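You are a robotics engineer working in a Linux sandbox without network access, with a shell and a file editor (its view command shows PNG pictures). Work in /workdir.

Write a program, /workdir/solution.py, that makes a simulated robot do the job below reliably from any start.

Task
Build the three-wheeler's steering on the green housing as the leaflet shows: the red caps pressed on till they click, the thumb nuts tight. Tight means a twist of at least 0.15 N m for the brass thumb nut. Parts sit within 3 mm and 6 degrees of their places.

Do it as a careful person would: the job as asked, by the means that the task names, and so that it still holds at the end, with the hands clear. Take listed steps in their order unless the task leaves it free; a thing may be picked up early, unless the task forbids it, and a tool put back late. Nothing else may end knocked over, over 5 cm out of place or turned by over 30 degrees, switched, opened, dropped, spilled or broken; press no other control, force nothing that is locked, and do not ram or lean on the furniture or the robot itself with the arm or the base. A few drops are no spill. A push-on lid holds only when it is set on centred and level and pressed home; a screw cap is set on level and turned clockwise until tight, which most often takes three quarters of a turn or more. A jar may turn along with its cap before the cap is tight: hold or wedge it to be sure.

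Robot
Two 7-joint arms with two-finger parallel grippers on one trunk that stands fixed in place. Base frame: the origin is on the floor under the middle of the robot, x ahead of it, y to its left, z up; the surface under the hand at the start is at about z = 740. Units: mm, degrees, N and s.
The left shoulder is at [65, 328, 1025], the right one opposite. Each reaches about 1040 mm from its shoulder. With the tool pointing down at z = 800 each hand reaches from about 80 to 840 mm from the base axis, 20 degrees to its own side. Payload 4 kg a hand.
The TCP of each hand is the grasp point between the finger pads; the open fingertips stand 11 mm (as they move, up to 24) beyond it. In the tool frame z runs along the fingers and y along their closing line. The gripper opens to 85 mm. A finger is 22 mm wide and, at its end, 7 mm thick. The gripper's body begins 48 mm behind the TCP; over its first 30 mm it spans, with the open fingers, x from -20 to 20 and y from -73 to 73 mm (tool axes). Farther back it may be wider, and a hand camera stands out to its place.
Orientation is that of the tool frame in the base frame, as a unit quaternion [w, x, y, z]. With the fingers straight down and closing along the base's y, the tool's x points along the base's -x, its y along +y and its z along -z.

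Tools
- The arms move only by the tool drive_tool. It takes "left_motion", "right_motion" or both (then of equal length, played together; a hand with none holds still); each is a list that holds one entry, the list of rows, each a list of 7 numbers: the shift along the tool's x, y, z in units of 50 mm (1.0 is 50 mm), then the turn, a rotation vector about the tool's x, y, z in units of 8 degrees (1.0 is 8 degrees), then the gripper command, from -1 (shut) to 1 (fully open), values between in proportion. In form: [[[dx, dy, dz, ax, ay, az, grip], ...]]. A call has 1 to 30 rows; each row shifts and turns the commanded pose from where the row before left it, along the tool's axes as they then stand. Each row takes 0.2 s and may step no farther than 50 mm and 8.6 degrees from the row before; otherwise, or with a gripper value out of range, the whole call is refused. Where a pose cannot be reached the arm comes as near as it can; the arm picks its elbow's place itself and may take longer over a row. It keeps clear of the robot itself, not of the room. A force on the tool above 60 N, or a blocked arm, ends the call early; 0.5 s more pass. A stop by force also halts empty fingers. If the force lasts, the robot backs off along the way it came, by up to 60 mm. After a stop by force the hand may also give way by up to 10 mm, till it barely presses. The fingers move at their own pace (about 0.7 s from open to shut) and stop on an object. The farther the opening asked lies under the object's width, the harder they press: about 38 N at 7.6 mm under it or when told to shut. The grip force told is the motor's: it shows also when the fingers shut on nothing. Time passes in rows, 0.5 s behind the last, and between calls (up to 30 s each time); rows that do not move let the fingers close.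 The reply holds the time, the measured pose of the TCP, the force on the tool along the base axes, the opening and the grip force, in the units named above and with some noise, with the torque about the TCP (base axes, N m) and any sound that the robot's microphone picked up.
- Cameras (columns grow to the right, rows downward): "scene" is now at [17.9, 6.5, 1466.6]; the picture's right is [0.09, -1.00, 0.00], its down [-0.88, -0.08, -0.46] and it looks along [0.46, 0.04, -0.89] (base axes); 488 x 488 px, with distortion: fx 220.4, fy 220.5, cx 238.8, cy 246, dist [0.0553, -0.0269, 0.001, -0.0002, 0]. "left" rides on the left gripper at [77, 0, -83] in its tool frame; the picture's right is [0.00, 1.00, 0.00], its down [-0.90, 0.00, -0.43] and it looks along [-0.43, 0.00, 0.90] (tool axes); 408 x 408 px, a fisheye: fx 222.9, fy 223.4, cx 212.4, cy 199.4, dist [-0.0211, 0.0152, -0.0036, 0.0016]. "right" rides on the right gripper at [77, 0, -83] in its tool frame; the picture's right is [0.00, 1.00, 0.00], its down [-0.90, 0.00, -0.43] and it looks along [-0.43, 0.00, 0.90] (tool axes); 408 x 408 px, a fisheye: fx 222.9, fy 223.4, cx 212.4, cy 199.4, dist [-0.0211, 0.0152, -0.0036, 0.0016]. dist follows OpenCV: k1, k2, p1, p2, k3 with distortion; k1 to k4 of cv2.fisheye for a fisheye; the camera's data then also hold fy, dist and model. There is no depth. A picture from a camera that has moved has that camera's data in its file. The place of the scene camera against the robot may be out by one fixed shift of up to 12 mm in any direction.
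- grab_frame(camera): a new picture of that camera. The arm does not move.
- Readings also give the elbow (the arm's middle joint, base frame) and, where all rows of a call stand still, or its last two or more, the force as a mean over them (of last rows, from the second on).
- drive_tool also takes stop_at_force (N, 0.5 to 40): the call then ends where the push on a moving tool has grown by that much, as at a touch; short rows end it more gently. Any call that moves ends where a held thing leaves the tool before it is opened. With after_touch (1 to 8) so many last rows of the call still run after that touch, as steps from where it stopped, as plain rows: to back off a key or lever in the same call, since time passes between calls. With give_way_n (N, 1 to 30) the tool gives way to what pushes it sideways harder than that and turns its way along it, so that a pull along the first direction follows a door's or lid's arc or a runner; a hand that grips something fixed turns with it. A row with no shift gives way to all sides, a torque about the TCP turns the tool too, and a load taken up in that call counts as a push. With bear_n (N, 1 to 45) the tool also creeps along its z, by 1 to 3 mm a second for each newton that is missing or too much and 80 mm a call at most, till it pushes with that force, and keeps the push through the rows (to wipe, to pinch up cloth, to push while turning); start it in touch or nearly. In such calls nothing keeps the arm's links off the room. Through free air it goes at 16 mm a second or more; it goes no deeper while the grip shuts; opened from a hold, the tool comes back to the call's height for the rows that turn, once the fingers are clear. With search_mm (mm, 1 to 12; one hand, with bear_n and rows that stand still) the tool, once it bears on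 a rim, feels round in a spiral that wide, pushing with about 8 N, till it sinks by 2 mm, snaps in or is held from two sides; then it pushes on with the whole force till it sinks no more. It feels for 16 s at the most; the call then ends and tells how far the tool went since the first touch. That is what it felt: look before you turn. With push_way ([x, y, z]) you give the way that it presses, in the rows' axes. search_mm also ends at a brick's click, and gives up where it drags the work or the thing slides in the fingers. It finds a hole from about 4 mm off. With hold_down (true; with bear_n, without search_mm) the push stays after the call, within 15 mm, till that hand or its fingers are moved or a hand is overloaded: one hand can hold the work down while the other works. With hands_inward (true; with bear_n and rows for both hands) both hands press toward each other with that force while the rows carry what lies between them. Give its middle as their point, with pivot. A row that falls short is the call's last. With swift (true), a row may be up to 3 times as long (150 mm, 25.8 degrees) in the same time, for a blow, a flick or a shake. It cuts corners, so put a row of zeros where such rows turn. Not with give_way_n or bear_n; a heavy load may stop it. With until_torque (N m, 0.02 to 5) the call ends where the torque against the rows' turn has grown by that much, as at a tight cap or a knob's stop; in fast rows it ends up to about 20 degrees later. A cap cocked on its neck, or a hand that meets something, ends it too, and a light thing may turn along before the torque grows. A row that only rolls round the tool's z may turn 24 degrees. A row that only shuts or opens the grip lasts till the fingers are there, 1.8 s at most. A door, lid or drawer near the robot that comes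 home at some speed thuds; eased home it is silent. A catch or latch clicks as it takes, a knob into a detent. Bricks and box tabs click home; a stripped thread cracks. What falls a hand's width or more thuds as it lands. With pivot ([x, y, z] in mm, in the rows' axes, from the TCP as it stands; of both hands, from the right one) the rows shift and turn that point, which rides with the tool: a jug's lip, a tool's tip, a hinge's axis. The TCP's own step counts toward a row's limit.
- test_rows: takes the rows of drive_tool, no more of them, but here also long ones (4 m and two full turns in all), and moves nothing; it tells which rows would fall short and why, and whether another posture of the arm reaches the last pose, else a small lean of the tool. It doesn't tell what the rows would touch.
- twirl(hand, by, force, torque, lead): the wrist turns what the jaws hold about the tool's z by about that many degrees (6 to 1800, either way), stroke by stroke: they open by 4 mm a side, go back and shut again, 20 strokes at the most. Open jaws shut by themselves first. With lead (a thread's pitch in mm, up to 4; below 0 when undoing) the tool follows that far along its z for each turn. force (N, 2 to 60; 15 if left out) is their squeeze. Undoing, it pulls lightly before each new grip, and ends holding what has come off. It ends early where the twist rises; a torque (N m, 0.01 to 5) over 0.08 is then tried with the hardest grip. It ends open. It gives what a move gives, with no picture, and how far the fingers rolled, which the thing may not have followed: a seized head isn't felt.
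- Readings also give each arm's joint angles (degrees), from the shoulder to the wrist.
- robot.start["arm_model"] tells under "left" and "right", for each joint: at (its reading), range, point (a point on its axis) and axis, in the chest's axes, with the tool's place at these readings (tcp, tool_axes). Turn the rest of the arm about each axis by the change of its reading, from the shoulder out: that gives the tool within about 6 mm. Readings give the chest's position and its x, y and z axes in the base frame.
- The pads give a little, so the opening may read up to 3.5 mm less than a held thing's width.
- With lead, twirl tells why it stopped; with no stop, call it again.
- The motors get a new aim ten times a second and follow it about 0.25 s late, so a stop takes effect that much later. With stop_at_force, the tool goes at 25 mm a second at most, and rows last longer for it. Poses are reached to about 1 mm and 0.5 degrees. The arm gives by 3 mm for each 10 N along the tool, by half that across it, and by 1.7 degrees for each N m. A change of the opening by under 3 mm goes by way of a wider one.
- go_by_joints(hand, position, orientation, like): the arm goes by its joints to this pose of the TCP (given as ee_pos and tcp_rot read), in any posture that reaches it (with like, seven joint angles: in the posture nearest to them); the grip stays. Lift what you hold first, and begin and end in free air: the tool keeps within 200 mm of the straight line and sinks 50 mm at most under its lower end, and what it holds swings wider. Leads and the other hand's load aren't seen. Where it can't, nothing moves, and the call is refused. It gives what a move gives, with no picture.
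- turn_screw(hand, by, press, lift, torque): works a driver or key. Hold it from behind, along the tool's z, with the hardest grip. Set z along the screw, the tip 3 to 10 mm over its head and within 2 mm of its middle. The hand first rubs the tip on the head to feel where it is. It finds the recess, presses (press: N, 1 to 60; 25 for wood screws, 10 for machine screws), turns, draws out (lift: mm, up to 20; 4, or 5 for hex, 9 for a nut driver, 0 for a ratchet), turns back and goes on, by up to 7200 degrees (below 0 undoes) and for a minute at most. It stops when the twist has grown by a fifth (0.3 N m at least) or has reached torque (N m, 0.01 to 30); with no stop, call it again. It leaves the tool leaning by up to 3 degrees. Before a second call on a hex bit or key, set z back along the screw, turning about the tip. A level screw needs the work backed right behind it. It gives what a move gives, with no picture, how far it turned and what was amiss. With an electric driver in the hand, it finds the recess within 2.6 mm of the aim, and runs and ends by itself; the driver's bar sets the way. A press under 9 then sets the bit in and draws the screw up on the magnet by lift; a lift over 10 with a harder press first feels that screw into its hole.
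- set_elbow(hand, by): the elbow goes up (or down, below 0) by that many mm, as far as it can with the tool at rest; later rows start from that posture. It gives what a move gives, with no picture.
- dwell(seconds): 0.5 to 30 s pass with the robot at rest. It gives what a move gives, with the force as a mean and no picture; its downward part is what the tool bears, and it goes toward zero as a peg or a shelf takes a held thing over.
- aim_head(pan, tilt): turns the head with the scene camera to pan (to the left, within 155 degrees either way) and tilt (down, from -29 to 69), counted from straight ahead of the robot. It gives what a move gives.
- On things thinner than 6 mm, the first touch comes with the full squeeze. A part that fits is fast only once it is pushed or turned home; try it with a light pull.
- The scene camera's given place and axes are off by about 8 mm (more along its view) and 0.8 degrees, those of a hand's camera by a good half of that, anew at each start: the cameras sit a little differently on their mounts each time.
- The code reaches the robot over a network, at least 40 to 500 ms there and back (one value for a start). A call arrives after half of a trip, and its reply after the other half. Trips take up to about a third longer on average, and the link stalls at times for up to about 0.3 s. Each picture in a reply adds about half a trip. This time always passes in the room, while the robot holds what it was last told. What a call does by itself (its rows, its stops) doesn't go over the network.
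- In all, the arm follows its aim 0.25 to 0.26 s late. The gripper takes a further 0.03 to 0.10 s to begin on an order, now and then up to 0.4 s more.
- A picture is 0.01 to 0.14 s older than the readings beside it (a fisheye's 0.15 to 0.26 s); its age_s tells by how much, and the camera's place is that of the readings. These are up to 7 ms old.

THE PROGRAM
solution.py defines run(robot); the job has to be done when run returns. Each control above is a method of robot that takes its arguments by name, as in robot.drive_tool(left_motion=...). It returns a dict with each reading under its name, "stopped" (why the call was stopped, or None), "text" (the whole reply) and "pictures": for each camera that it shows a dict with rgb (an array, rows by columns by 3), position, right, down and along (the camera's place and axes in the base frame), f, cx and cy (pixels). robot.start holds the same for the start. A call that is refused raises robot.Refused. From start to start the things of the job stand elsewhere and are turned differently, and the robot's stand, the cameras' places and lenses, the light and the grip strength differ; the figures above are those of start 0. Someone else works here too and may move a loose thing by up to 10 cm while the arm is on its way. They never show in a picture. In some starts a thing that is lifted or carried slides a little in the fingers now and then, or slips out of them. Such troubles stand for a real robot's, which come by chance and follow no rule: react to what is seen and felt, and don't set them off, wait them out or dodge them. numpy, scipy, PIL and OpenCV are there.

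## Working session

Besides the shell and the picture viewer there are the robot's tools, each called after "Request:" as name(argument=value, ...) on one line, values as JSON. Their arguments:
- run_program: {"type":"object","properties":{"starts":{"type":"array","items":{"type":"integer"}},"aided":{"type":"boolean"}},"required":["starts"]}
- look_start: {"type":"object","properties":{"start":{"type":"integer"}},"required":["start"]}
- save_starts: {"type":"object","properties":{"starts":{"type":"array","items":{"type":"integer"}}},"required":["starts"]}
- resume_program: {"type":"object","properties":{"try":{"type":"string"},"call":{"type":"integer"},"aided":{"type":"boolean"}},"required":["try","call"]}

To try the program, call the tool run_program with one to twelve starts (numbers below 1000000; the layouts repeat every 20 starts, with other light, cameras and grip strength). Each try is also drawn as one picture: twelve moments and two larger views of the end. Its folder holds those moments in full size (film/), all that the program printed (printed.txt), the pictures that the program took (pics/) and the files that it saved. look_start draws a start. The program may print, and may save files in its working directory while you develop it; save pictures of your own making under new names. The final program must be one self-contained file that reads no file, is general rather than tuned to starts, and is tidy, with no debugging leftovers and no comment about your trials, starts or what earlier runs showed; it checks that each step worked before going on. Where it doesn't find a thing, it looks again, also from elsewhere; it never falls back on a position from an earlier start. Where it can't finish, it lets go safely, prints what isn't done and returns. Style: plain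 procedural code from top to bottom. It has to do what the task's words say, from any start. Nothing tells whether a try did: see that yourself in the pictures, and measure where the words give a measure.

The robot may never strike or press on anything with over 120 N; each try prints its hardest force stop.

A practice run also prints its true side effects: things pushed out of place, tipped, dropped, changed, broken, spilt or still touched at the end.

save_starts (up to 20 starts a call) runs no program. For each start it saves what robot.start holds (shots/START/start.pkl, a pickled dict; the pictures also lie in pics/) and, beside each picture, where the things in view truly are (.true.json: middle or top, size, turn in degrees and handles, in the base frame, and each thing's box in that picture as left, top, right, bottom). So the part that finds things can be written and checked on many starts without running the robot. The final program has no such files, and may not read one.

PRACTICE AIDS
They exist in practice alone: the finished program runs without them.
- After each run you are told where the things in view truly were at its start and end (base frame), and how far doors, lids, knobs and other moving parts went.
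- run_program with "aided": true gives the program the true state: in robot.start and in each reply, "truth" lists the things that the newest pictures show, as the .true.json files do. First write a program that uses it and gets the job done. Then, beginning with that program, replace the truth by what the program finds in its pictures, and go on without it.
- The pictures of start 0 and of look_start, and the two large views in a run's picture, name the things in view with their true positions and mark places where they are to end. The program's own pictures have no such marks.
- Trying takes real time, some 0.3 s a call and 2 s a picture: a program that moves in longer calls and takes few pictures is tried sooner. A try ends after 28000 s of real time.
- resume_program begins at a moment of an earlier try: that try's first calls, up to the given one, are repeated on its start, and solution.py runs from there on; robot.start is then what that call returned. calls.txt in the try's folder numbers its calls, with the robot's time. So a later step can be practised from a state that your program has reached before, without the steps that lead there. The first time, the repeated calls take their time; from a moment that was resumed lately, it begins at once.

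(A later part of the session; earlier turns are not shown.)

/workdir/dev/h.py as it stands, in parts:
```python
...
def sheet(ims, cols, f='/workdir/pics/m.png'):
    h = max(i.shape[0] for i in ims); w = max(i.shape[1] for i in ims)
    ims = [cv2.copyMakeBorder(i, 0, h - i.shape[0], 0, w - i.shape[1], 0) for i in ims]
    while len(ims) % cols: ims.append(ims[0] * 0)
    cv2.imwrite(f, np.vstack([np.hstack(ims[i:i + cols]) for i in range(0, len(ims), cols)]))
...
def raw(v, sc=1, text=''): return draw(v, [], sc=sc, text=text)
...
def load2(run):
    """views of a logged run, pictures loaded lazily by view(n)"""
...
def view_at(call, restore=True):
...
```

```bash
cd /workdir; ls runs/041_start208/pics | sed -n 1,592p | tr '\n' ' ' | cut -c1-600; echo; grep -n "" runs/041_start208/calls.txt | sed -n 308,320p | cut -c1-260;  grep -n "" runs/041_start208/calls.txt | sed -n 458,490p | cut -c1-200; cat dev/h.py | head -80; cat dev/log.py
```

```text
000_left.json 000_left.png 000_right.json 000_right.png 000_scene.json 000_scene.png 006_scene.json 006_scene.png 008_left.json 008_left.png 011_left.json 011_left.png 013_left.json 013_left.png 016_left.json 016_left.png 021_left.json 021_left.png 024_left.json 024_left.png 026_left.json 026_left.png 029_left.json 029_left.png 031_left.json 031_left.png 034_left.json 034_left.png 038_right.json 038_right.png 040_right.json 040_right.png 043_right.json 043_right.png 045_right.json 045_right.png 050_right.json 050_right.png 055_right.json 055_right.png 058_right.json 058_right.png 060_right.jso

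308:308 609.1 s drive_tool
309:309 610.0 s drive_tool
310:310 610.9 s drive_tool
311:311 615.5 s drive_tool
312:312 618.4 s drive_tool
313:313 633.3 s drive_tool
314:314 636.4 s drive_tool
315:315 636.6 s grab_frame
316:316 643.2 s drive_tool
317:317 646.3 s drive_tool
318:318 647.4 s drive_tool
319:319 650.5 s drive_tool
320:320 653.2 s drive_tool
458:458 966.8 s grab_frame
459:459 973.6 s drive_tool
460:460 977.1 s drive_tool
461:461 977.3 s grab_frame
462:462 981.7 s drive_tool
463:463 981.9 s grab_frame
464:464 987.6 s drive_tool
465:465 987.8 s grab_frame
466:466 991.3 s drive_tool
467:467 992.1 s drive_tool
468:468 995.4 s drive_tool
469:469 996.3 s drive_tool
470:470 997.1 s drive_tool
471:471 999.0 s drive_tool
472:472 1005.7 s drive_tool
473:473 1009.2 s drive_tool
474:474 1010.1 s drive_tool
475:475 1011.1 s drive_tool
476:476 1012.0 s drive_tool
477:477 1012.9 s drive_tool
478:478 1013.8 s drive_tool
479:479 1013.9 s grab_frame
480:480 1016.1 s drive_tool
481:481 1017.6 s drive_tool
482:482 1020.7 s drive_tool
483:483 1023.6 s drive_tool
484:484 1023.8 s grab_frame
485:485 1028.2 s drive_tool
486:486 1028.4 s grab_frame
487:487 1034.1 s drive_tool
488:488 1034.3 s grab_frame
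489:489 1038.3 s drive_tool
490:490 1039.4 s drive_tool
import pickle, json, glob, sys, time, os
for _f in sorted(glob.glob('/workdir/src/p*.py')): exec(compile(open(_f).read(), _f, 'exec'))
np.set_printoptions(suppress=True, precision=2, linewidth=170)
def boot(s):
    st = pickle.load(open(f'/workdir/shots/{s%20}/start.pkl', 'rb'))
    wake(SimpleNamespace(start=st, aim_head=lambda **k: st, grab_frame=lambda **k: st))
def pngview(f):
    p = json.load(open(f[:-4] + '.json')); arm = state.arms[1 if 'left' in f else -1]
    axes = Rotation.from_matrix(np.array([p[k] for k in ("right", "down", "along")]).T).as_matrix()
    R = axes @ Rotation.from_matrix(np.array([[0, 1, 0], [-.903, 0, -.43], [-.43, 0, .903]])).as_matrix()
    raw = pose_of(np.array(p['position']) - R @ [77, 0, -83], R)
    v = SimpleNamespace(arm=arm, rgb=cv2.imread(f)[..., ::-1].astype(np.float32), maps={}, axes=axes, raw_tool=raw, opening=85,
        focal=np.array([p['f'], p['fy']]), centre=np.array([p['cx'], p['cy']]), dist=np.array(p['dist']))
    if arm.lens is None: arm.lens = (np.array(p["position"]) - raw[:3, 3]) @ axes
    place_camera(v); return v
def draw(view, items, things=[], sc=2, crop=None, text=''):
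    im = cv2.resize(np.ascontiguousarray(view.rgb[..., ::-1]).astype(np.uint8), None, fx=sc, fy=sc, interpolation=cv2.INTER_CUBIC)
    for looks, pose in items:
        e = match_edges(view, looks, pose, things, 2)
        for p, ok, d in zip(project(view, e[:, :3]), e[:, 7], e[:, 6]):
            cv2.circle(im, tuple(np.round((p + .5) * sc - .5).astype(int).tolist()), 1 if sc > 2 else 0, (255, 255, 0) if ok and abs(d) < 1 else (255, 0, 255), -1)
    if crop:
        looks, pose = items[0]; c = (project(view, apply(pose, looks[0][1].middles[0])) + .5) * sc
        im = cv2.getRectSubPix(im, (int(crop * sc), int(crop * sc)), (float(c[0]), float(c[1])))
    cv2.putText(im, text, (3, 12), 0, .4, (255, 255, 255), 1)
    return im
def sheet(ims, cols, f='/workdir/pics/m.png'):
    h = max(i.shape[0] for i in ims); w = max(i.shape[1] for i in ims)
    ims = [cv2.copyMakeBorder(i, 0, h - i.shape[0], 0, w - i.shape[1], 0) for i in ims]
    while len(ims) % cols: ims.append(ims[0] * 0)
    cv2.imwrite(f, np.vstack([np.hstack(ims[i:i + cols]) for i in range(0, len(ims), cols)]))
def load(run):
    d = pickle.load(open(f'{run}/data.pkl', 'rb')); boot(int(run.split('start')[1]))
    state.arms = d['arms']; vs = []
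    for p in d['views']:
        v = SimpleNamespace(**p); v.arm = state.arms[v.side]; v.rgb = v.rgb.astype(np.float32); v.maps = {}; place_camera(v); vs.append(v)
    for a in state.arms.values(): balance_colours(a, [v for v in vs if v.arm is a and v.tag == 'cal']); adjust_mount(a, [v for v in vs if v.arm is a and v.tag in ('cal','over')]); [place_camera(v) for v in vs]
    for t in d['truth']: t['c'] = apply(inverse(state.arms[1].board), t['centre'])
    return vs, d['truth']
RUNS = sorted(glob.glob('/workdir/runs/011*'))
def raw(v, sc=1, text=''): return draw(v, [], sc=sc, text=text)
def note(*a): pass
def mark(*a): pass
def delta(frame, a, b): return np.r_[(b[:3, 3] - a[:3, 3]) @ frame[:3, :3], turn_vector(b[:3, :3] @ a[:3, :3].T) @ frame[:3, :3]]
def load2(run):
    """views of a logged run, pictures loaded lazily by view(n)"""
    global D, RUN
    RUN = glob.glob(f'/workdir/runs/{run}')[-1]
    D = pickle.load(open(f'{RUN}/data.pkl', 'rb')); boot(int(RUN.split('start')[1]))
    state.arms, state.cloth, state.housing = D['arms'], D['cloth'], D['housing']
    for p, (pose, fitted) in zip(state.parts, D['parts']): p.pose, p.fitted = pose, fitted
    D['files'] = sorted([f for f in glob.glob(f'{RUN}/pics/*.png') if not os.path.basename(f).startswith('000_')], key=lambda f: int(os.path.basename(f).split('_')[0]))
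    return D
def view_at(call, restore=True):
    p = min(D['views'], key=lambda v: abs(v['call'] - call))
    v = SimpleNamespace(**p); v.arm = state.arms[v.side]; v.maps = {}; v.n = [q is p for q in D['views']].index(True)
    v.rgb = cv2.imread(D['files'][v.pic - 1])[..., ::-1].astype(np.float32); place_camera(v)
    if restore:
        state.housing = v.housing
        for part, pose in zip(state.parts, v.poses): part.pose = pose
    for t in v.truth: t['c'] = apply(inverse(v.arm.board), t['centre'])
    return v
def marked(call, sc=3, crop=130):
    v = view_at(call); ms = [m for m in D['marks'] if m['n'] == v.n]
    if not ms: return raw(v, text=str(v.call))
    m = ms[-1]; state.housing = m['housing']
    for part, pose in zip(state.parts, m['poses']): part.pose = pose
    p = state.parts[m['part']]
    return draw(v, [(p.looks, p.pose)], screens(p), sc=sc, crop=crop, text=str(v.call))


# ---- development logging (not part of the final program)
import pickle, time, os, copy
np.set_printoptions(suppress=True, precision=1, linewidth=200)
DEV = SimpleNamespace(f=open('log.txt', 'w', buffering=1), calls=0, truth=[], views=[], marks=[], pics=0)
def fmt(a):
    if isinstance(a, (float, np.floating)): return f'{a:.2f}'
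    if isinstance(a, tuple): return '(' + ' '.join(map(fmt, a)) + ')'
    return str(a)
def note(*a): print(f"{state.reading['time']:7.1f} #{DEV.calls}", *map(fmt, a), file=DEV.f)
def delta(frame, a, b): return np.r_[(b[:3, 3] - a[:3, 3]) @ frame[:3, :3], turn_vector(b[:3, :3] @ a[:3, :3].T) @ frame[:3, :3]]
def compare(part):
    if part.pose is None: return note('  ?', part.name, 'MISSING')
    q = part.solid.points; c = apply(part.pose, (q.min(0) + q.max(0)) / 2); arm = nearest_arm(c)
    ts = [(apply(inverse(arm.board), t['centre']), t) for t in DEV.truth if part.name in t['name']]
    extra = ()
    if ts:
        tc, t = min(ts, key=lambda x: np.linalg.norm(x[0] - c)); extra = ('truth', tc, 'err', c - tc, 'tilt', t['tilt'], 'yaw', t['yaw'])
    note('  ?', part.name, c, 'tilt', round(np.degrees(np.arccos(np.clip(part.pose[2, 2], -1, 1)))), part.pose[2, :3], *extra)
def mark(view, part):
    if holding(view.arm):
        q = part.solid.points; c = apply(part.pose, (q.min(0) + q.max(0)) / 2)
        ts = [(apply(inverse(view.arm.board), t['centre']), t) for t in DEV.last if part.name in t['name']]
        if ts:
            tc, t = min(ts, key=lambda x: np.linalg.norm(x[0] - c))
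            note('  intool', part.name, apply(inverse(view.tool), tc), 'err', (c - tc) @ view.tool[:3, :3], 'tilt', round(np.degrees(np.arccos(np.clip(part.pose[2, 2], -1, 1)))), t['tilt'])
    DEV.marks.append(dict(n=view.n, part=[p is part for p in state.parts].index(True), poses=[p.pose for p in state.parts], housing=state.housing))
def snapshot():
    return dict(arms=state.arms, cloth=state.cloth, housing=state.housing, parts=[(p.pose, p.fitted) for p in state.parts], calls=DEV.calls)
def dump():
    pickle.dump(dict(snapshot(), views=DEV.views, marks=DEV.marks), open('data.pkl', 'wb'))
def checkpoint(part):
    k = [p is part for p in state.parts].index(True); note('checkpoint', k)
    pickle.dump(snapshot(), open(f'cp{k}.pkl', 'wb')); dump()
class Spy:
    def __init__(self, robot): self.r = robot; self.start = robot.start; self.Refused = robot.Refused
    def __getattr__(self, name):
        def call(**kw):
            DEV.calls += 1
            r = getattr(self.r, name)(**kw)
            if getattr(state, 'cloth', None) is not None and 'left_elbow' in r and state.arms[1].board[0, 3] > 100:
                room = WALL_Y - apply(inverse(state.arms[1].board), r['left_elbow'])[1]
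                if room < 125: note('wallroom', room, name)
            if name == 'grab_frame':
                DEV.pics += 1
                new = [t for t in r.get('truth', []) if 'tilt' in t]
                for n in {t['name'] for t in new}:
                    mine = [t for t in new if t['name'] == n]; old = [t for t in DEV.truth if t['name'] == n]
                    old = [o for o in old if all(np.linalg.norm(np.subtract(o['centre'], t['centre'])) > 10 for t in mine)]
                    DEV.truth = [t for t in DEV.truth if t['name'] != n] + (mine + old)[:2]
                DEV.last = new
            else:
                heard = [l for l in r['text'].splitlines() if l.startswith('heard')]
                if heard or (r['stopped'] and 'as much as was asked' not in r['stopped'] and 'it sank and' not in r['stopped']): note('   !', name, heard, (r['stopped'] or '')[:90], r['left_ft_force'], r['right_ft_force'])
            return r
        return call
_take_view = take_view
def take_view(arm):
    v = _take_view(arm); v.n = len(DEV.views)
    DEV.views.append(dict(side=arm.side, call=DEV.calls, pic=DEV.pics, truth=DEV.last, poses=[p.pose for p in state.parts], housing=state.housing, **{k: getattr(v, k) for k in ('axes', 'raw_tool', 'opening', 'focal', 'centre', 'dist')}))
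    return v
_examine = examine
def examine(part, place, *a):
    ok = _examine(part, place, *a); note('examined', part.name, place, ok); return ok
_run = run
def run(robot):
    try: _run(Spy(robot))
    finally: dump(); note('END cpu', time.process_time())
```

```bash
cd /workdir; cat src/p2_parts.py src/p3_motion.py
```

```text
# ---------------------------------------------------------------- the parts

def new_grasp(pose, width, cost, kind="plain"):
    """A grasp, as the tool's pose in the part's frame, the width gripped and how little it is liked."""
    return SimpleNamespace(pose=pose, width=width, cost=cost, kind=kind)


def grasps_at(tip, approach, closing, width, cost=0.0, kind="plain"):
    """The two grasps, camera to either side, that put the middle of the fingertips at this point."""
    place = np.asarray(tip, float) - approach * fingertip(width)
    return [new_grasp(pose_of(place, np.array([np.cross(y, approach), y, approach]).T), width, cost, kind)
            for y in (closing, -closing)]


def leaning_grasps(closing, width, floors, leans, slides=(0,), inset=4.0, cost=0.0):
    """Grasps from above, leaning about the closing line, whose pads reach down to one of the floors."""
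    grasps = []
    for lean in sorted({s * lean for lean in leans for s in SIDES}):
        approach, across = turn(closing, lean) @ -Z, np.cross(closing, Z)
        edge = 11 * np.sign(lean) * turn(closing, lean) @ across
        corner = np.sign(lean) * np.interp(abs(lean), (0, 15, 45), (11, inset, 0)) * across
        for rank, floor in enumerate(floors):
            for slide in slides:
                grasps += grasps_at(corner + floor * Z + slide * across - edge, approach, closing, width,
                                    cost + abs(lean) / 30 + 0.4 * rank + abs(slide) / 8)
    return grasps


def lying_grasps(up, closing, width, floor, leans=(0, 15), at=0):
    """Grasps from above, centred `at` along the part's axis, for a part that lies with this direction up."""
    frame = pose_of(at * Z, up_turn(up).T)
    return [new_grasp(frame @ grasp.pose, width, grasp.cost + 2)
            for grasp in leaning_grasps(up_turn(up) @ closing, width, (floor,), leans)]


def toppled_grasps(radius, height, waist, corners):
    """Grasps for a round part that lies on its side or on its head; `waist` is the middle of its widest piece.

    Those at 45 degrees turn it over by a quarter; their pads reach out to `corners`, given as (x, z).
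    """
    grasps = (lying_grasps(X, Y, 2 * radius, -5.5, at=waist) + lying_grasps(X, Z, height, -3, (0,))
              + lying_grasps(-Z, Y, 2 * radius, 1 - height / 2))
    for x, z in corners:
        approach = unit([1, 0, np.sign(z)])
        grasps += grasps_at([x, 0, z] - 11 * approach, approach, Y, 2 * radius, 1.5)
    return grasps


def clear_of(solid, grasps):
    """The grasps whose open hand does not touch the part itself."""
    return [grasp for grasp in grasps
            if all(gap(piece, grasp.pose, solid, np.eye(4)) > 1 for piece in hand_solids(grasp.width + 10))]


def new_part(name, looks, solid, goal, entry, grasps, rests, turns, lean, short=0, stands=None):
    """A part, as its colours with their outlines, its bulk and its place on the housing.

    It begins to go in `entry` above that place, held at most `lean` from the vertical, and is
    let go `short` of it. `rests` are its directions that can point up when it lies loose, `stands`
    those when it is put down, each with the risk that it topples. `turns` leave it the same.
    """
    return SimpleNamespace(name=name, looks=looks, solid=solid, goal=pose_of(goal), entry=entry, lean=lean, short=short,
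                           grasps=clear_of(solid, grasps), rests=rests, stands=stands or [(up, 0) for up in rests],
                           turns=np.array([pose_of(rotation=r) for r in turns]),
                           pose=None, hold=None, misses=0, stuck=0, tries=[], fast=False, fitted=False)


HALF_TURNS = [np.eye(3), turn(Z, 180), turn(X, 180), turn(Y, 180)]
SPINS = [turn(Z, a) for a in range(0, 360, 15)]
DEEP_GRIP = 12
ROD_ON_SIDE = 106


def reflector():
    grasps = (leaning_grasps(Y, 40, (0.5, 4), (0, 15, 30), inset=6)
              + leaning_grasps(X, 7, (0.5, 4), (0, 15, 30, 45), (0, 10, -10), 9, cost=0.3)
              + lying_grasps(X, Y, 40, -2.7) + lying_grasps(X, Z, 28, -2.7, (0, 15, 30))
              + lying_grasps(Y, X, 7, 0, (0, 30)) + lying_grasps(Y, Z, 28, 0, (0, 30)))
    for height in (6, 9):
        approach = unit([1, 0, -1])
        grasps += grasps_at([2.5, 0, height] - 11 * unit([1, 0, 1]), approach, Y, 40, 5)
    return new_part("reflector", [("orange", solid_of(bevelled(3.35, 19.6, 13.8)))],
                    solid_of(box(-3.5, 3.5, -20, 20, -14, 14)), (-77.7, 0, 14), 12, grasps, (Z, X, Y), HALF_TURNS, 35)


def block(side):
    grasps = (leaning_grasps(Y, 26, (0.5,), (0, 15, 30, 45), (0, 5, -5), 7)
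              + leaning_grasps(X, 16, (0.5,), (0, 15, 30, 45), (0, 5, -5, 10.5, -10.5), 9) + lying_grasps(Y, X, 16, 0))
    return new_part("block", [("yellow", solid_of(bevelled(7.75, 12.7, 7.75)))],
                    solid_of(box(-8, 8, -13, 13, -8, 8)), (-50, 18 * side, 8), 7, grasps, (Z, Y),
                    [turn(Y, a) @ half for a in (0, 90) for half in HALF_TURNS], 47)


def bush(side):
    grasps = leaning_grasps(Y, 20.5, (-7, -1.2), (0, 15, 45), inset=3) + grasps_at(3 * X, X, Z, 4, 4)
    return new_part("bush", [("silver", solid_of(cylinder(0, 0, 10.2, -1.9, 1.9)))],
                    solid_of(cylinder(0, 0, 10.3, -2, 2, 12)), (0, 68 * side, 2), 42, grasps, (Z, X),
                    [flip @ spin for flip in HALF_TURNS[::2] for spin in SPINS], 20, 6)


def knuckle(side):
    wheel = tyre(48 * side, 12)
    body = [cylinder(0, 0, 10.7, 0.2, 23.8), cylinder(0, 12, 6.8, 8 * side, 38 * side, 16)[:, [0, 2, 1]],
            np.vstack([cylinder(-50.2, 0, 6.7, 6.8, 13.9), box(-9, -8, -6.7, 6.7, 6.8, 13.9)])]
    pin = cylinder(-50, 0, 3, 14, 28, 12)
    grasps = []
    for radius, step, cost, kind in ((DEEP_GRIP, 5, 0, "deep"), (22, 15, 0.5, "plain")):
        for around in range(0, 360, step):
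            outward = turn(Y, around) @ Z
            grasps += grasps_at([0, 48 * side, 12] + radius * outward, -outward, Y, 24, cost, kind)
    for around in range(0, 360, 15):
        sideways = turn(Z, around) @ X
        if sideways[1] * side < -0.1:
            grasps += grasps_at(12 * Z - 9 * sideways, -sideways, Z, 24, 2)
            for x, y in ((-29, 0), (-19, -2 * side)):
                grasps += grasps_at([x, y, 10.3] - 5 * sideways, -sideways, Z, 7, 2)
    rests = [unit(up) * [1, side, 1]
             for up in ([0, 57, 82], [-58, 57, 58], [-78, 63, 0], [-58, 57, -58], [0, 57, -82], -Y)]
    return new_part("knuckle", [("pink", solid_of(wheel)), ("black", solid_of(*body)), ("silver", solid_of(pin))],
                    solid_of(wheel[::2], *body, pin), (0, 68 * side, 4), 38, grasps, rests, [np.eye(3)], 62,
                    stands=[(up, 0) for up in rests] + [([-1, 0.5 * side, 0], 5), ([-1, 0.2 * side, 0], 10)])


def rod():
    tongue = np.vstack([box(-6, 6, -4, 4, -12, 0), box(-6, 6, -2.7, 2.7, -14.8, 0)])
    lumps = [box(-6.7, 6.7, -62, 62, 0, 5), box(-4.6, 4.6, -13.8, 13.8, 5, 20), tongue,
             cylinder(0, 68, 9, -0.2, 5.2), cylinder(0, -68, 9, -0.2, 5.2)]
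    grasps = (leaning_grasps(X, 10, (7,), (0, 15, 30, 45), inset=9, cost=8)
              + leaning_grasps(Y, 28, (7, 10), (0, 15, 30, 45), inset=5))
    for lean, x, z, width in ((45, 4.6, 9.2, 28), (50, 4.2, 10.4, 28), (55, 3.9, 10.4, 28),
                              (90, -0.8, 17.5, 28), (105, -2.8, 20.5, 28), (135, -1, -9.5, 8)):
        for s in SIDES:
            grasps += grasps_at([x * s, 0, z], turn(Y, lean * s) @ -Z, Y, width, 3)
    on_side = turn(Y, ROD_ON_SIDE) @ Z
    stands = [([0, 0.195, 1], 0), (on_side, 0), ([1, 0, 0.03], 8), ([0, 0.23, -1], 0)]
    return new_part("rod", [("silver", solid_of(*lumps))], solid_of(*lumps), (-50, 0, 18), 15, grasps,
                    (Z, X, on_side, -Z), HALF_TURNS[:2], 47, stands=stands)


def cap(side):
    grasps = leaning_grasps(Y, 15, (-4, -2), (0, 15, 45)) + toppled_grasps(7.5, 12, 0, ((6.3, -9.5), (10.8, 5)))
    return new_part("cap", [("red", solid_of(cylinder(0, 0, 7.2, -5.9, 5)))],
                    solid_of(cylinder(0, 0, 7.4, -6, 6, 12)), (-50, 68 * side, 29), 10, grasps, (Z, X, -Z), SPINS, 7)


def plate():
    grasps = leaning_grasps(X, 32, (-8, -2.8), (0, 15, 30, 45), inset=10)
    grasps += leaning_grasps(X, 32, (-7.5, -2.8), (0, 15, 30), (20, -20), 10, cost=8)
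    return new_part("plate", [("blue", solid_of(bevelled(15.8, 81.7, 4.2)))],
                    solid_of(box(-16, 16, -82, 82, -4, 4)), (0, 0, 32.7), 18.5, grasps, (Z, X), HALF_TURNS, 47)


def nut(side):
    lumps = [cylinder(0, 0, 12.2, -2.2, 6.3), cylinder(0, 0, 7, -6.3, -2.2)]
    grasps = leaning_grasps(Y, 24, (-5,), (0, 15, 45)) + toppled_grasps(12, 12.6, 2, ((11, -7), (13.5, 5.3)))
    return new_part("nut", [("brass", solid_of(*lumps))], solid_of(*lumps), (0, 32 * side, 43), 10.5, grasps,
                    (Z, X, -Z), SPINS, 7, 6)


def leaflet_order():
    return [reflector(), *map(block, SIDES), *map(bush, SIDES), *map(knuckle, SIDES), rod(),
            *map(cap, SIDES), plate(), *map(nut, SIDES)]


def named(name):
    return [part for part in state.parts if part.name == name]


def is_large(part):
    return np.ptp(part.solid.points) > 60


def middle_of(part):
    return apply(part.pose, part.looks[0][1].middles[0])


def radius_of(part):
    return np.linalg.norm(part.solid.points - part.looks[0][1].middles[0], axis=1).max()


def lowest(part, pose):
    return apply(pose, part.solid.points)[:, 2].min()


def ground(place):
    """The height of what would bear a small thing at this place."""
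    top = TABLE_Z
    for bounds in np.vstack([BOARD.bounds, DECK.bounds]):
        height = bounds[BEARINGS[:, 2].argmax()]
        if height < place[2] + 12 and (BEARINGS @ [place[0], place[1], height - 1] <= bounds).all():
            top = max(top, height)
    return top


# ---------------------------------------------------------------- the arms

def make_arm(name, side):
    """Work out the arm's measures by turning the maker's model to its zero posture."""
    model = state.robot.start["arm_model"][name]
    moved, points, axes = pose_of(state.robot.start["chest position"]), [], []
    for at, point, axis in zip(model["at"], model["point"], model["axis"]):
        points.append(apply(moved, point))
        axes.append(moved[:3, :3] @ axis)
        moved = moved @ turned_about(np.eye(4), np.array(point), turn(unit(axis), -at))
    heights = [points[1][2], points[3][2], points[5][2], apply(moved, model["tcp"])[2]]
    arm = SimpleNamespace(name=name, side=side, shoulder=np.array([*points[0][:2], heights[0]]),
                          links=np.diff(heights), signs=np.sign(np.sum(axes, axis=1)),
                          board=np.eye(4), opening=85.0, lens=None, lens_turn=np.eye(3), tint=np.ones(3))
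    arm.aim = tool_pose(arm)
    arm.home = pose_of([340, 340 * side, 1000], turn(Z, -130 * side) @ turn(Y, 180))
    return arm


def tool_pose(arm):
    w, x, y, z = state.reading[arm.name + "_tcp_rot"]
    rotation = Rotation.from_quat([x, y, z, w]).as_matrix()
    return inverse(arm.board) @ pose_of(state.reading[arm.name + "_ee_pos"], rotation)


def opening_of(arm):
    return state.reading[arm.name + "_opening"]


def joints_of(arm):
    return np.array(state.reading[arm.name + "_joint angles"]) * arm.signs


def set_board(arm, board):
    """Take `board`, a pose in the present frame, as the board's frame from now on."""
    arm.board = arm.board @ board
    arm.aim, arm.home = inverse(board) @ arm.aim, inverse(board) @ arm.home


def wrist_from_shoulder(arm, poses):
    return poses[..., :3, 3] - poses[..., :3, 2] * arm.links[2] - apply(inverse(arm.board), arm.shoulder)


def joints_for(arm, poses):
    """The joint angles that reach a pose, or each of many, with the elbow straight up."""
    upper, fore, _ = arm.links
    wrist = wrist_from_shoulder(arm, poses) @ arm.board[:3, :3].T
    span = np.clip(np.linalg.norm(wrist, axis=-1), 150, upper + fore - 0.1)
    swing = np.arctan2(wrist[..., 1], wrist[..., 0])
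    lean = np.arccos(unit(wrist)[..., 2]) - np.arccos((upper ** 2 + span ** 2 - fore ** 2) / (2 * upper * span))
    bend = np.arccos((span ** 2 - upper ** 2 - fore ** 2) / (2 * upper * fore))
    hinge = np.stack([-np.sin(swing), np.cos(swing), 0 * swing], -1)
    forearm = np.stack([np.cos(swing) * np.sin(lean + bend), np.sin(swing) * np.sin(lean + bend),
                        np.cos(lean + bend)], -1)
    m = np.stack([np.cross(hinge, forearm), hinge, forearm], -2) @ arm.board[:3, :3] @ poses[..., :3, :3]
    return np.degrees([swing, lean, 0 * swing, bend, np.arctan2(m[..., 1, 2], m[..., 0, 2]),
                       np.arccos(np.clip(m[..., 2, 2], -1, 1)), np.arctan2(-m[..., 2, 1], m[..., 2, 0])])


def pose_for(arm, joints):
    pose = pose_of(arm.shoulder)
    for joint, axis, length in zip(joints, (Z, Y) * 4, (0, 0, arm.links[0], 0, arm.links[1], 0, arm.links[2])):
        pose = pose @ pose_of(length * Z, turn(axis, joint))
    return inverse(arm.board) @ pose @ pose_of(rotation=turn(Z, 180))


def strain(arm, poses):
    """0 for a pose in easy reach, up to 1 near the limits, infinite beyond them.

    The limits are those of the joints, and the room left to the trunk, the other arm and the wall.
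    """
    q = joints_for(arm, poses)
    room = [q[3] - 13, 138 - q[3], 115 - abs(q[4]), q[5] - 14, 112 - q[5], (158 - abs(q[6])) / 2]
    for behind in (0, arm.links[2]):
        place = poses[..., :3, 3] - behind * poses[..., :3, 2]
        x, y, _ = np.moveaxis(apply(arm.board, place), -1, 0)
        room += [(arm.side * y + 70 + 0.8 * np.maximum(x - 340, 0)) / 6, (x - 170) / 3]
    room = np.min(room + [WALL_Y - 80 - place[..., 1]], axis=0)
    return np.where(room < 0, np.inf, np.clip(1 - room / 18, 0, 1))


def within_reach(arm, pose):
    """The pose, drawn level toward the shoulder as far as the arm's length asks."""
    wrist = wrist_from_shoulder(arm, pose)
    level = np.sqrt(max((arm.links[0] + arm.links[1] - 8) ** 2 - wrist[2] ** 2, 1))
    return shifted(pose, -unit(wrist * [1, 1, 0]) * max(0, np.hypot(*wrist[:2]) - level))


def nearest_arm(place):
    return min(state.arms.values(), key=lambda arm: np.linalg.norm(apply(arm.board, place) - arm.shoulder))


def drive(arm, poses, step=45.0, pause=0, openings=None, **options):
    """Move through these poses in straight lines. False if the robot stopped on the way."""
    rows, aims = [], [arm.aim]
    for pose, opening in zip(poses, openings or [arm.opening] * len(poses)):
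        start = aims[-1]
        shift, roll = pose[:3, 3] - start[:3, 3], turn_vector(start[:3, :3].T @ pose[:3, :3])
        count = int(max(np.linalg.norm(shift) / step, np.linalg.norm(roll) / 8.4)) + 1
        for _ in range(count):
            move = shift @ aims[-1][:3, :3] / count
            rows.append([*move / 50, *roll / count / 8, np.clip(opening / 42.5 - 1, -1, 1)])
            aims.append(aims[-1] @ pose_of(move, turn(roll / count)))
        arm.opening = opening
    rows += [[0] * 6 + rows[-1][6:]] * pause
    aims += aims[-1:] * pause
    for first in range(0, len(rows), 30):
        motion = {arm.name + "_motion": [np.array(rows[first:first + 30], float).tolist()]}
        state.reading = state.robot.drive_tool(**motion, **options)
        state.sounds += [line for line in state.reading["text"].splitlines() if line.startswith("heard")]
        arm.aim, now = aims[min(first + 30, len(rows))], tool_pose(arm)
        if "lies on the row's line" in (state.reading["stopped"] or ""):
            way = unit(arm.aim[:3, 3] - aims[first][:3, 3])
            arm.aim = shifted(arm.aim, way * (way @ (now[:3, 3] - arm.aim[:3, 3])))
        astray = distance(arm.aim, now) > 9 or angle(arm.aim, now) > 3
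        if astray and not options and not state.reading["stopped"]: note("ASTRAY:", delta(np.eye(4), arm.aim, now), len(rows), joints_of(arm), state.reading["text"].splitlines()[0][:200])  #D
        if (astray or distance(aims[0], now) > 60 or "bear_n" in options
                or "measured one" in (state.reading["stopped"] or "")):
            arm.aim = now
        if astray or state.reading["stopped"]:
            return False
    return True


def set_fingers(arm, opening):
    drive(arm, [arm.aim], openings=[float(np.clip(opening, 0, 85))])


def feel(arm, shift, force=5.0, step=4.0):
    """Shift the hand slowly. False if it touched something on the way."""
    return drive(arm, [shifted(arm.aim, shift)], step, stop_at_force=force)


def press(arm, force, depth=0, **options):
    """Bear straight down with this force, long enough to sink by this depth."""
    drive(arm, [arm.aim], pause=2 + int(depth / 2), bear_n=force, push_way=(-arm.aim[2, :3]).tolist(), **options)


def settle(arm, pose, tolerance=0.35):
    """Correct the aim until the measured TCP is at the pose; the joints stick a little."""
    for _ in range(5):
        now = tool_pose(arm)
        error = pose[:3, 3] - now[:3, 3]
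        if np.hypot(*error[:2]) < tolerance and abs(error[2]) < tolerance + 0.3 and angle(pose, now) < 0.5:
            return
        gain = 1.0 if np.linalg.norm(error) > 1.5 else 0.7
        roll = turn_vector(pose[:3, :3] @ now[:3, :3].T) * (angle(pose, now) > 0.4)
        if not drive(arm, [pose_of(arm.aim[:3, 3] + gain * error, turn(roll) @ arm.aim[:3, :3])], 5, stop_at_force=8):
            return


def set_posture(arm, pose):
    """Go to a pose in free air by the joints, ending with the elbow straight up."""
    target = arm.board @ pose
    x, y, z, w = Rotation.from_matrix(target[:3, :3]).as_quat().tolist()
    try:
        state.reading = state.robot.go_by_joints(
            hand=arm.name, position=target[:3, 3].tolist(), orientation=[w, x, y, z],
            like=(joints_for(arm, pose) * arm.signs).tolist())
    except state.robot.Refused:
        return False
    arrived = distance(tool_pose(arm), pose) < 3
    arm.aim = pose if arrived else tool_pose(arm)
    return arrived


def elbow_room(arm):
    return WALL_Y - apply(inverse(arm.board), state.reading[arm.name + "_elbow"])[1]


def raise_elbow(arm):
    """The elbow drifts sideways as the hand turns; bring it back up, and sooner if it nears the wall."""
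    if elbow_room(arm) < 135 and joints_of(arm)[2] < -8:
        note("tuck", elbow_room(arm), joints_of(arm)[2])  #D
        if set_posture(arm, arm.aim):
            note("tucked", elbow_room(arm), joints_of(arm)[2])  #D
            return
    elif abs(joints_of(arm)[2]) < 25:
        return
    state.reading = state.robot.set_elbow(hand=arm.name, by=300)
    drive(arm, [arm.aim], pause=2)
    note("elbow", joints_of(arm)[2], elbow_room(arm))  #D


def follow(arm, way, step, **options):
    """Drive along a way through free air, in stages so short that the elbow cannot swing or drift into the wall.

    False if the robot stops, or if the wrist has swung through its straight posture.
    """
    while way and joints_of(arm)[5] > 0:
        sideways = arm.links[0] * np.prod(np.sin(np.radians(joints_for(arm, np.array([arm.aim, *way]))[:2])), axis=0)
        nearer = np.maximum.accumulate(sideways - sideways[0]) + 15 * np.arange(len(sideways))
        count = max(np.sum(nearer[1:] < elbow_room(arm) - 90), 2)
        if not drive(arm, way[:count], step, pause=2, **options):
            return False
        raise_elbow(arm)
        way = way[count:]
    return joints_of(arm)[5] > 0


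def swing(arm, start, end):
    """Poses along an even turn of the joints, never sinking below the straight line."""
    q0, q1 = joints_for(arm, start), joints_for(arm, end)
    count = int(max(np.abs(q1 - q0).max() / 7.5, distance(start, end) / 40)) + 1
    path = []
    for share in np.arange(1, count) / count:
        pose = pose_for(arm, q0 + share * (q1 - q0))
        pose[2, 3] = start[2, 3] + share * (end[2, 3] - start[2, 3])
        path.append(within_reach(arm, pose))
    return path + [end]


def holding(arm):
    return arm.opening == 0 and opening_of(arm) > 2.5


def travel(arm, goal, held=None):
    """Bring the hand, and the part it holds, to a pose in free air by the lowest clear way."""
    other = state.arms[-arm.side]
    if goal is not arm.home and distance(other.aim, other.home) > 30:
        travel(other, other.home)
    things = surroundings(held)
    load = [(solid, np.eye(4)) for solid in hand_solids(max(arm.opening, opening_of(arm)))]
    load += [(held.solid, held.hold)] if held else []
    best = None
    for height, corner in product((TABLE_Z, 40, 70, 100, 130, 160, 200, 240), ((400, 600), (140, 480), (60, 420))):
        lifted = [within_reach(arm, shifted(pose, max(0, height - pose[2, 3]) * Z)) for pose in (arm.aim, goal)]
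        ends = [shifted(pose, [*np.minimum(corner - pose[:2, 3], 0), 0]) for pose in lifted]
        path = [lifted[0], ends[0], *swing(arm, *ends), lifted[1]]
        room = min(clearance(solid, pose @ at, things, (after @ at - pose @ at)[:3, 3])
                   for pose, after in zip(path, path[1:]) for solid, at in load)
        if best is None or room > best[0] + 1:
            best = room, [arm.aim, *path, goal]
        if room > 13:
            break
    if best[0] < 8: note("TIGHT:", best[0], arm.aim[:3, 3], goal[:3, 3])  #D
    way = [pose for before, pose in zip(best[1], best[1][1:]) if not np.allclose(before, pose, atol=1e-3)]
    if follow(arm, way or [goal], 30 if held else 45, **({"stop_at_force": 10} if best[0] < 3 else {})):
        return True
    note("TRAVEL FAILED", goal[:3, 3], goal[:3, 2], distance(goal, tool_pose(arm)), angle(goal, tool_pose(arm)), joints_of(arm), joints_for(arm, goal))  #D
    if held and not holding(arm):
        return False
    feel(arm, within_reach(arm, shifted(arm.aim, max(0, 170 - arm.aim[2, 3]) * Z))[:3, 3] - arm.aim[:3, 3], 15)
    above = within_reach(arm, shifted(goal, max(0, 170 - goal[2, 3]) * Z))
    return set_posture(arm, above) and drive(arm, [goal], 30, pause=2)
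```

```bash
cd /workdir; cat src/p1_shapes.py; cat mont.py; ls runs/041_start208/pics | grep png | awk -F_ '$1+0>=296 && $1+0<=490' | tr '\n' ' '
```

```text
"""Build the three-wheeler's steering on the green housing, step by step as the leaflet shows.

Every part is found by fitting its outline to the hand cameras' pictures, picked with a grasp
that is checked for reach and clearance, measured again in the fingers and lowered by touch.

Poses are 4 x 4 matrices in the board's frame: the origin lies on top of the housing midway
between its kingpins, x points away from the robot, y to its left, z up. Units: mm, degrees, N.
"""
from itertools import product
from types import SimpleNamespace

import cv2
import numpy as np
from scipy.ndimage import gaussian_filter1d, map_coordinates
from scipy.spatial.transform import Rotation

X, Y, Z = np.eye(3)
state = SimpleNamespace()


# ---------------------------------------------------------------- poses

def unit(v):
    v = np.asarray(v, float)
    return v / np.sqrt((v * v).sum(-1, keepdims=True) + 1e-24)


def turn(axis, degrees=1.0):
    return cv2.Rodrigues(np.radians(degrees) * np.asarray(axis, float))[0]


def turn_vector(rotation):
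    return np.degrees(Rotation.from_matrix(rotation).as_rotvec())


def pose_of(place=(0, 0, 0), rotation=None):
    pose = np.eye(4)
    pose[:3, 3] = place
    if rotation is not None:
        pose[:3, :3] = rotation
    return pose


def inverse(pose):
    return pose_of(-pose[:3, 3] @ pose[:3, :3], pose[:3, :3].T)


def apply(pose, points):
    return np.asarray(points, float) @ pose[:3, :3].T + pose[:3, 3]


def shifted(pose, by):
    return pose_of(pose[:3, 3] + by, pose[:3, :3])


def backed(pose, by):
    """A tool's pose drawn back along its fingers."""
    return shifted(pose, -by * pose[:3, 2])


def turned_about(pose, point, rotation):
    return pose_of(point + rotation @ (pose[:3, 3] - point), rotation @ pose[:3, :3])


def distance(a, b):
    return np.linalg.norm(a[:3, 3] - b[:3, 3])


def angle(a, b):
    return np.degrees(np.arccos(np.clip((np.sum(a[:3, :3] * b[:3, :3]) - 1) / 2, -1, 1)))


def up_turn(direction):
    """The shortest rotation that makes this direction point up."""
    direction = unit(direction)
    axis = np.cross(direction, Z) if abs(direction[2]) < 0.999999 else X
    return turn(unit(axis), np.degrees(np.arccos(np.clip(direction[2], -1, 1))))


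# ---------------------------------------------------------------- solids
# A solid is a union of convex lumps, each given by its corner points.

BEARINGS = unit(np.unique(np.round(
    [turn(axis, a) @ np.roll(axis, 1) for axis in (X, Y, Z) for a in np.arange(0, 360, 22.5)]
    + [unit([x, y, z]) for x in (-1, 1) for y in (-1, 1) for z in (-1, 1)], 6) + 0.0, axis=0))


def box(x0, x1, y0, y1, z0, z1):
    return np.array([[x, y, z] for x in (x0, x1) for y in (y0, y1) for z in (z0, z1)], float)


def bevelled(x, y, z):
    return np.vstack([box(-1, 1, -1, 1, -1, 1) * ([x, y, z] - 0.7 * (1 - axis)) for axis in (X, Y, Z)])


def cylinder(x, y, radius, z0, z1, sides=24):
    a = np.arange(sides) * 2 * np.pi / sides
    return np.vstack([np.c_[x + radius * np.cos(a), y + radius * np.sin(a), np.full(sides, z)]
                      for z in sorted({z0, z1})])


def solid_of(*lumps):
    points = np.vstack(lumps)
    starts = np.cumsum([0] + [len(lump) for lump in lumps[:-1]])
    middles = np.array([(lump.min(0) + lump.max(0)) / 2 for lump in lumps])
    radii = np.array([np.linalg.norm(lump - m, axis=1).max() for lump, m in zip(lumps, middles)])
    return SimpleNamespace(lumps=lumps, points=points, starts=starts, middles=middles, radii=radii,
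                           bounds=np.maximum.reduceat(points @ BEARINGS.T, starts))


def gap(solid, pose, other, other_pose, sweep=(0, 0, 0)):
    """The least clearance between two solids while the first one shifts by `sweep`."""
    relative = inverse(other_pose) @ pose
    sweep = np.asarray(sweep, float) @ other_pose[:3, :3]
    middles = apply(relative, solid.middles) @ BEARINGS.T + np.minimum(BEARINGS @ sweep, 0)
    rough = (middles[:, None] - other.bounds).max(2) - solid.radii[:, None]
    if rough.min() > 15:
        return rough.min()
    axes = relative[:3, :3].T
    across = unit(np.cross(axes[:, None], np.eye(3)).reshape(9, 3) + 1e-9)
    ways = np.vstack([BEARINGS, BEARINGS @ axes, across, -across])
    low = np.minimum.reduceat(ways @ apply(relative, solid.points).T, solid.starts, axis=1)
    high = np.maximum.reduceat(ways @ other.points.T, other.starts, axis=1)
    low += np.minimum(ways @ sweep, 0)[:, None]
    return (low[:, :, None] - high[:, None]).max(0).min()


def clearance(solid, pose, things, sweep=(0, 0, 0)):
    return min([gap(solid, pose, other, at, sweep) for other, at in things], default=99.0)


def inside(point, things, margin=0.0):
    return any((BEARINGS @ apply(inverse(pose), point) < solid.bounds + margin).all(1).any() for solid, pose in things)


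def hidden(eye, points, things, margin=1.0):
    """Which points have one of the things between them and the eye."""
    result = np.zeros(len(points), bool)
    for solid, pose in things if len(points) else []:
        ways = pose[:3, :3] @ BEARINGS.T
        start, run = (eye - pose[:3, 3]) @ ways, (points - eye) @ ways + 1e-9
        for bounds in solid.bounds[(start + np.minimum(run.min(0), 0) < solid.bounds + margin).all(1)]:
            share = (bounds + margin - start) / run
            result |= np.where(run < 0, share, 0).max(1) < np.where(run > 0, share, 0.975).min(1)
    return result


def in_the_way(things, eyes, place, radius):
    """The things' lumps that may hide a ball of this radius from one of the eyes."""
    line = np.vstack([np.linspace(eye, place, 30) for eye in eyes])
    kept = []
    for solid, pose in things:
        beyond = (apply(inverse(pose), line) @ BEARINGS.T)[:, None] - solid.bounds
        near = (beyond.max(2) < np.tile(np.linspace(8, radius + 8, 30), len(eyes))[:, None]).any(0)
        if near.any():
            kept.append((SimpleNamespace(bounds=solid.bounds[near]), pose))
    return kept


def housing_deck():
    corners = [(20.1, 70.1), (-40.9, 70.1), (-73.2, 50.8)]
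    rim = np.vstack([cylinder(x, s * y, 14.5, 0, 0) for x, y in corners for s in (1, -1)])
    rim = cv2.convexHull(rim[:, :2].astype(np.float32))[:, 0]
    return np.array([[x, y, z] for x, y in rim for z in (-7.3, -0.3)], float)


def tyre(y, z):
    rings = [cylinder(0, 0, 37.3 + 12.65 * np.cos(a), 12 * np.sin(a), 12 * np.sin(a), 40)
             for a in np.radians(np.arange(-90, 91, 18))]
    return np.vstack(rings)[:, [0, 2, 1]] + [0, y, z]


TABLE_Z, BOARD_Z, WALL_Y = -52.0, -40.0, 600.0
SIDES = (1, -1)
DECK = solid_of(housing_deck(), box(20, 89.5, -31.9, 31.9, -7.3, -0.3))
FITTINGS = solid_of(
    box(-61.3, -58.7, -34.3, 34.3, 0, 7), box(-41.3, -38.7, -34.3, 34.3, 0, 7),
    *[lump for s in SIDES for lump in (
        cylinder(0, 68 * s, 4, 0, 42, 8), cylinder(0, 32 * s, 8, 0, 28.5, 8),
        cylinder(0, 32 * s, 3, 28.5, 47, 8), box(-61, -39, 31.7 * s, 34.3 * s, 0, 7),
        box(-84.5, -70.8, 14 * s, 23.3 * s, 0, 12))])
BOARD = solid_of(
    box(-120, 180, -380, 380, TABLE_Z, BOARD_Z), box(-101, 48, -55, 55, BOARD_Z, -3.5),
    *[lump for s in SIDES for lump in (
        cylinder(105, 265 * s, 9, BOARD_Z, 0, 8), cylinder(105, 265 * s, 4, 0, 20, 8),
        box(124, 156, 101 + 45 * s, 109 + 45 * s, BOARD_Z, -23),
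        box(118, 162, -109 + 45 * s, -101 + 45 * s, BOARD_Z, -30),
        *[cylinder(-70, y * s, 7, BOARD_Z, -32, 8) for y in (195, 255, 315)])])
TABLE = solid_of(box(-400, 400, -900, WALL_Y, -100, TABLE_Z))
LEAFLET = solid_of(np.array([[x, y, z] for x, z in ((195, TABLE_Z), (318, 215), (390, 215), (390, TABLE_Z))
                             for y in (-211, 211)], float))
WALLS = solid_of(box(-900, 500, WALL_Y, 900, -100, 900), box(400, 700, -900, 900, -100, 900))


def fingertip(opening):
    """How far the fingertips stand beyond the TCP at this opening."""
    return np.sqrt(57.15 ** 2 - (opening / 2 - 6) ** 2) - 32.85


def hand_solids(opening):
    """The fingers' ends, their links and the back of the hand, in the tool's frame."""
    key = round(opening)
    if key not in state.hand_solids:
        y, tip = key / 2, fingertip(key)
        fingers = []
        links = [np.vstack([box(-15, 15, -18, 18, -50, -48), box(-20, 20, -42, 42, -100, -80)])]
        for s in SIDES:
            fingers += [box(-11, 11, s * y, s * (y + 7), tip - 38, tip),
                        box(-7.5, 7.5, s * (y + 6), s * (y + 13), tip - 38, tip - 7.5),
                        box(-14, 14, s * (y + 1), s * (y + 14), tip - 52, tip - 37)]
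            links.append(np.vstack([box(-19.5, 19.5, s * (y + 6), s * (y + 14), tip - 52, tip - 40),
                                    box(-8, 8, s * (y + 14), s * (y + 31), tip - 56, tip - 43),
                                    box(-8, 8, s * 40, s * (65 + y / 5), -80, -62),
                                    box(-19.5, 19.5, s * 8, s * 20, -85, -75)]))
        back = [cylinder(0, 0, 42, -350, -97, 12), box(-57, -28, -20, 20, -120, -78),
                box(64, 101, -17, 17, -118, -80), box(30, 82, -46, 46, -165, -140)]
        state.hand_solids[key] = solid_of(*fingers), solid_of(*links), solid_of(*back)
    return state.hand_solids[key]


def surroundings(*but):
    """Everything known to stand in the room as (solid, pose), except these parts."""
    things = [(solid, np.eye(4)) for solid in (TABLE, BOARD, LEAFLET, WALLS, *state.cloth)]
    things += [(DECK, state.housing), (FITTINGS, state.housing)]
    return things + [(part.solid, part.pose) for part in state.parts
                     if part.pose is not None and not any(part is other for other in but)]


import sys,pickle,numpy as np,cv2,glob
# usage: mont.py cols scale rot files...
cols=int(sys.argv[1]); sc=float(sys.argv[2]); rot=int(sys.argv[3]); ims=[]
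for f in sys.argv[4:]:
    im=pickle.load(open(f,'rb'))['pic']['rgb'][...,::-1] if f.endswith('pkl') else cv2.imread(f)
    if rot: im=im[::-1,::-1]
    im=cv2.resize(np.ascontiguousarray(im),None,fx=sc,fy=sc,interpolation=cv2.INTER_CUBIC)
    cv2.putText(im,f.split('/')[-1][:-4],(4,14),0,0.45,(0,255,255),1)
    ims.append(im)
h=max(i.shape[0] for i in ims); w=max(i.shape[1] for i in ims)
ims=[cv2.copyMakeBorder(i,0,h-i.shape[0],0,w-i.shape[1],0) for i in ims]
while len(ims)%cols: ims.append(ims[0]*0)
cv2.imwrite('pics/m.png',np.vstack([np.hstack(ims[i:i+cols]) for i in range(0,len(ims),cols)]))
297_left.png 299_left.png 309_left.png 312_left.png 314_left.png 320_right.png 327_right.png 329_right.png 332_right.png 344_right.png 346_right.png 349_right.png 360_right.png 367_right.png 369_right.png 371_right.png 374_right.png 376_right.png 380_right.png 382_right.png 385_right.png 388_left.png 390_left.png 394_left.png 397_right.png 400_right.png 404_right.png 408_right.png 410_right.png 412_right.png 423_right.png 425_right.png 434_right.png 443_right.png 450_right.png 460_right.png 472_right.png 474_right.png 478_right.png 483_right.png 485_right.png 488_right.png 490_right.png 
```

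```bash
cd /workdir; export OMP_NUM_THREADS=1 OPENBLAS_NUM_THREADS=1; cat > /tmp/a.py <<'E'
exec(open('/workdir/dev/h.py').read())
load2('041_start208')
ims=[raw(view_at(c),sc=1.25,text=str(view_at(c).call)) for c in (302,305,315,334,336,338,341,344,347)]
sheet(ims,3)
E
python3 /tmp/a.py
```

```text
(no output)
```

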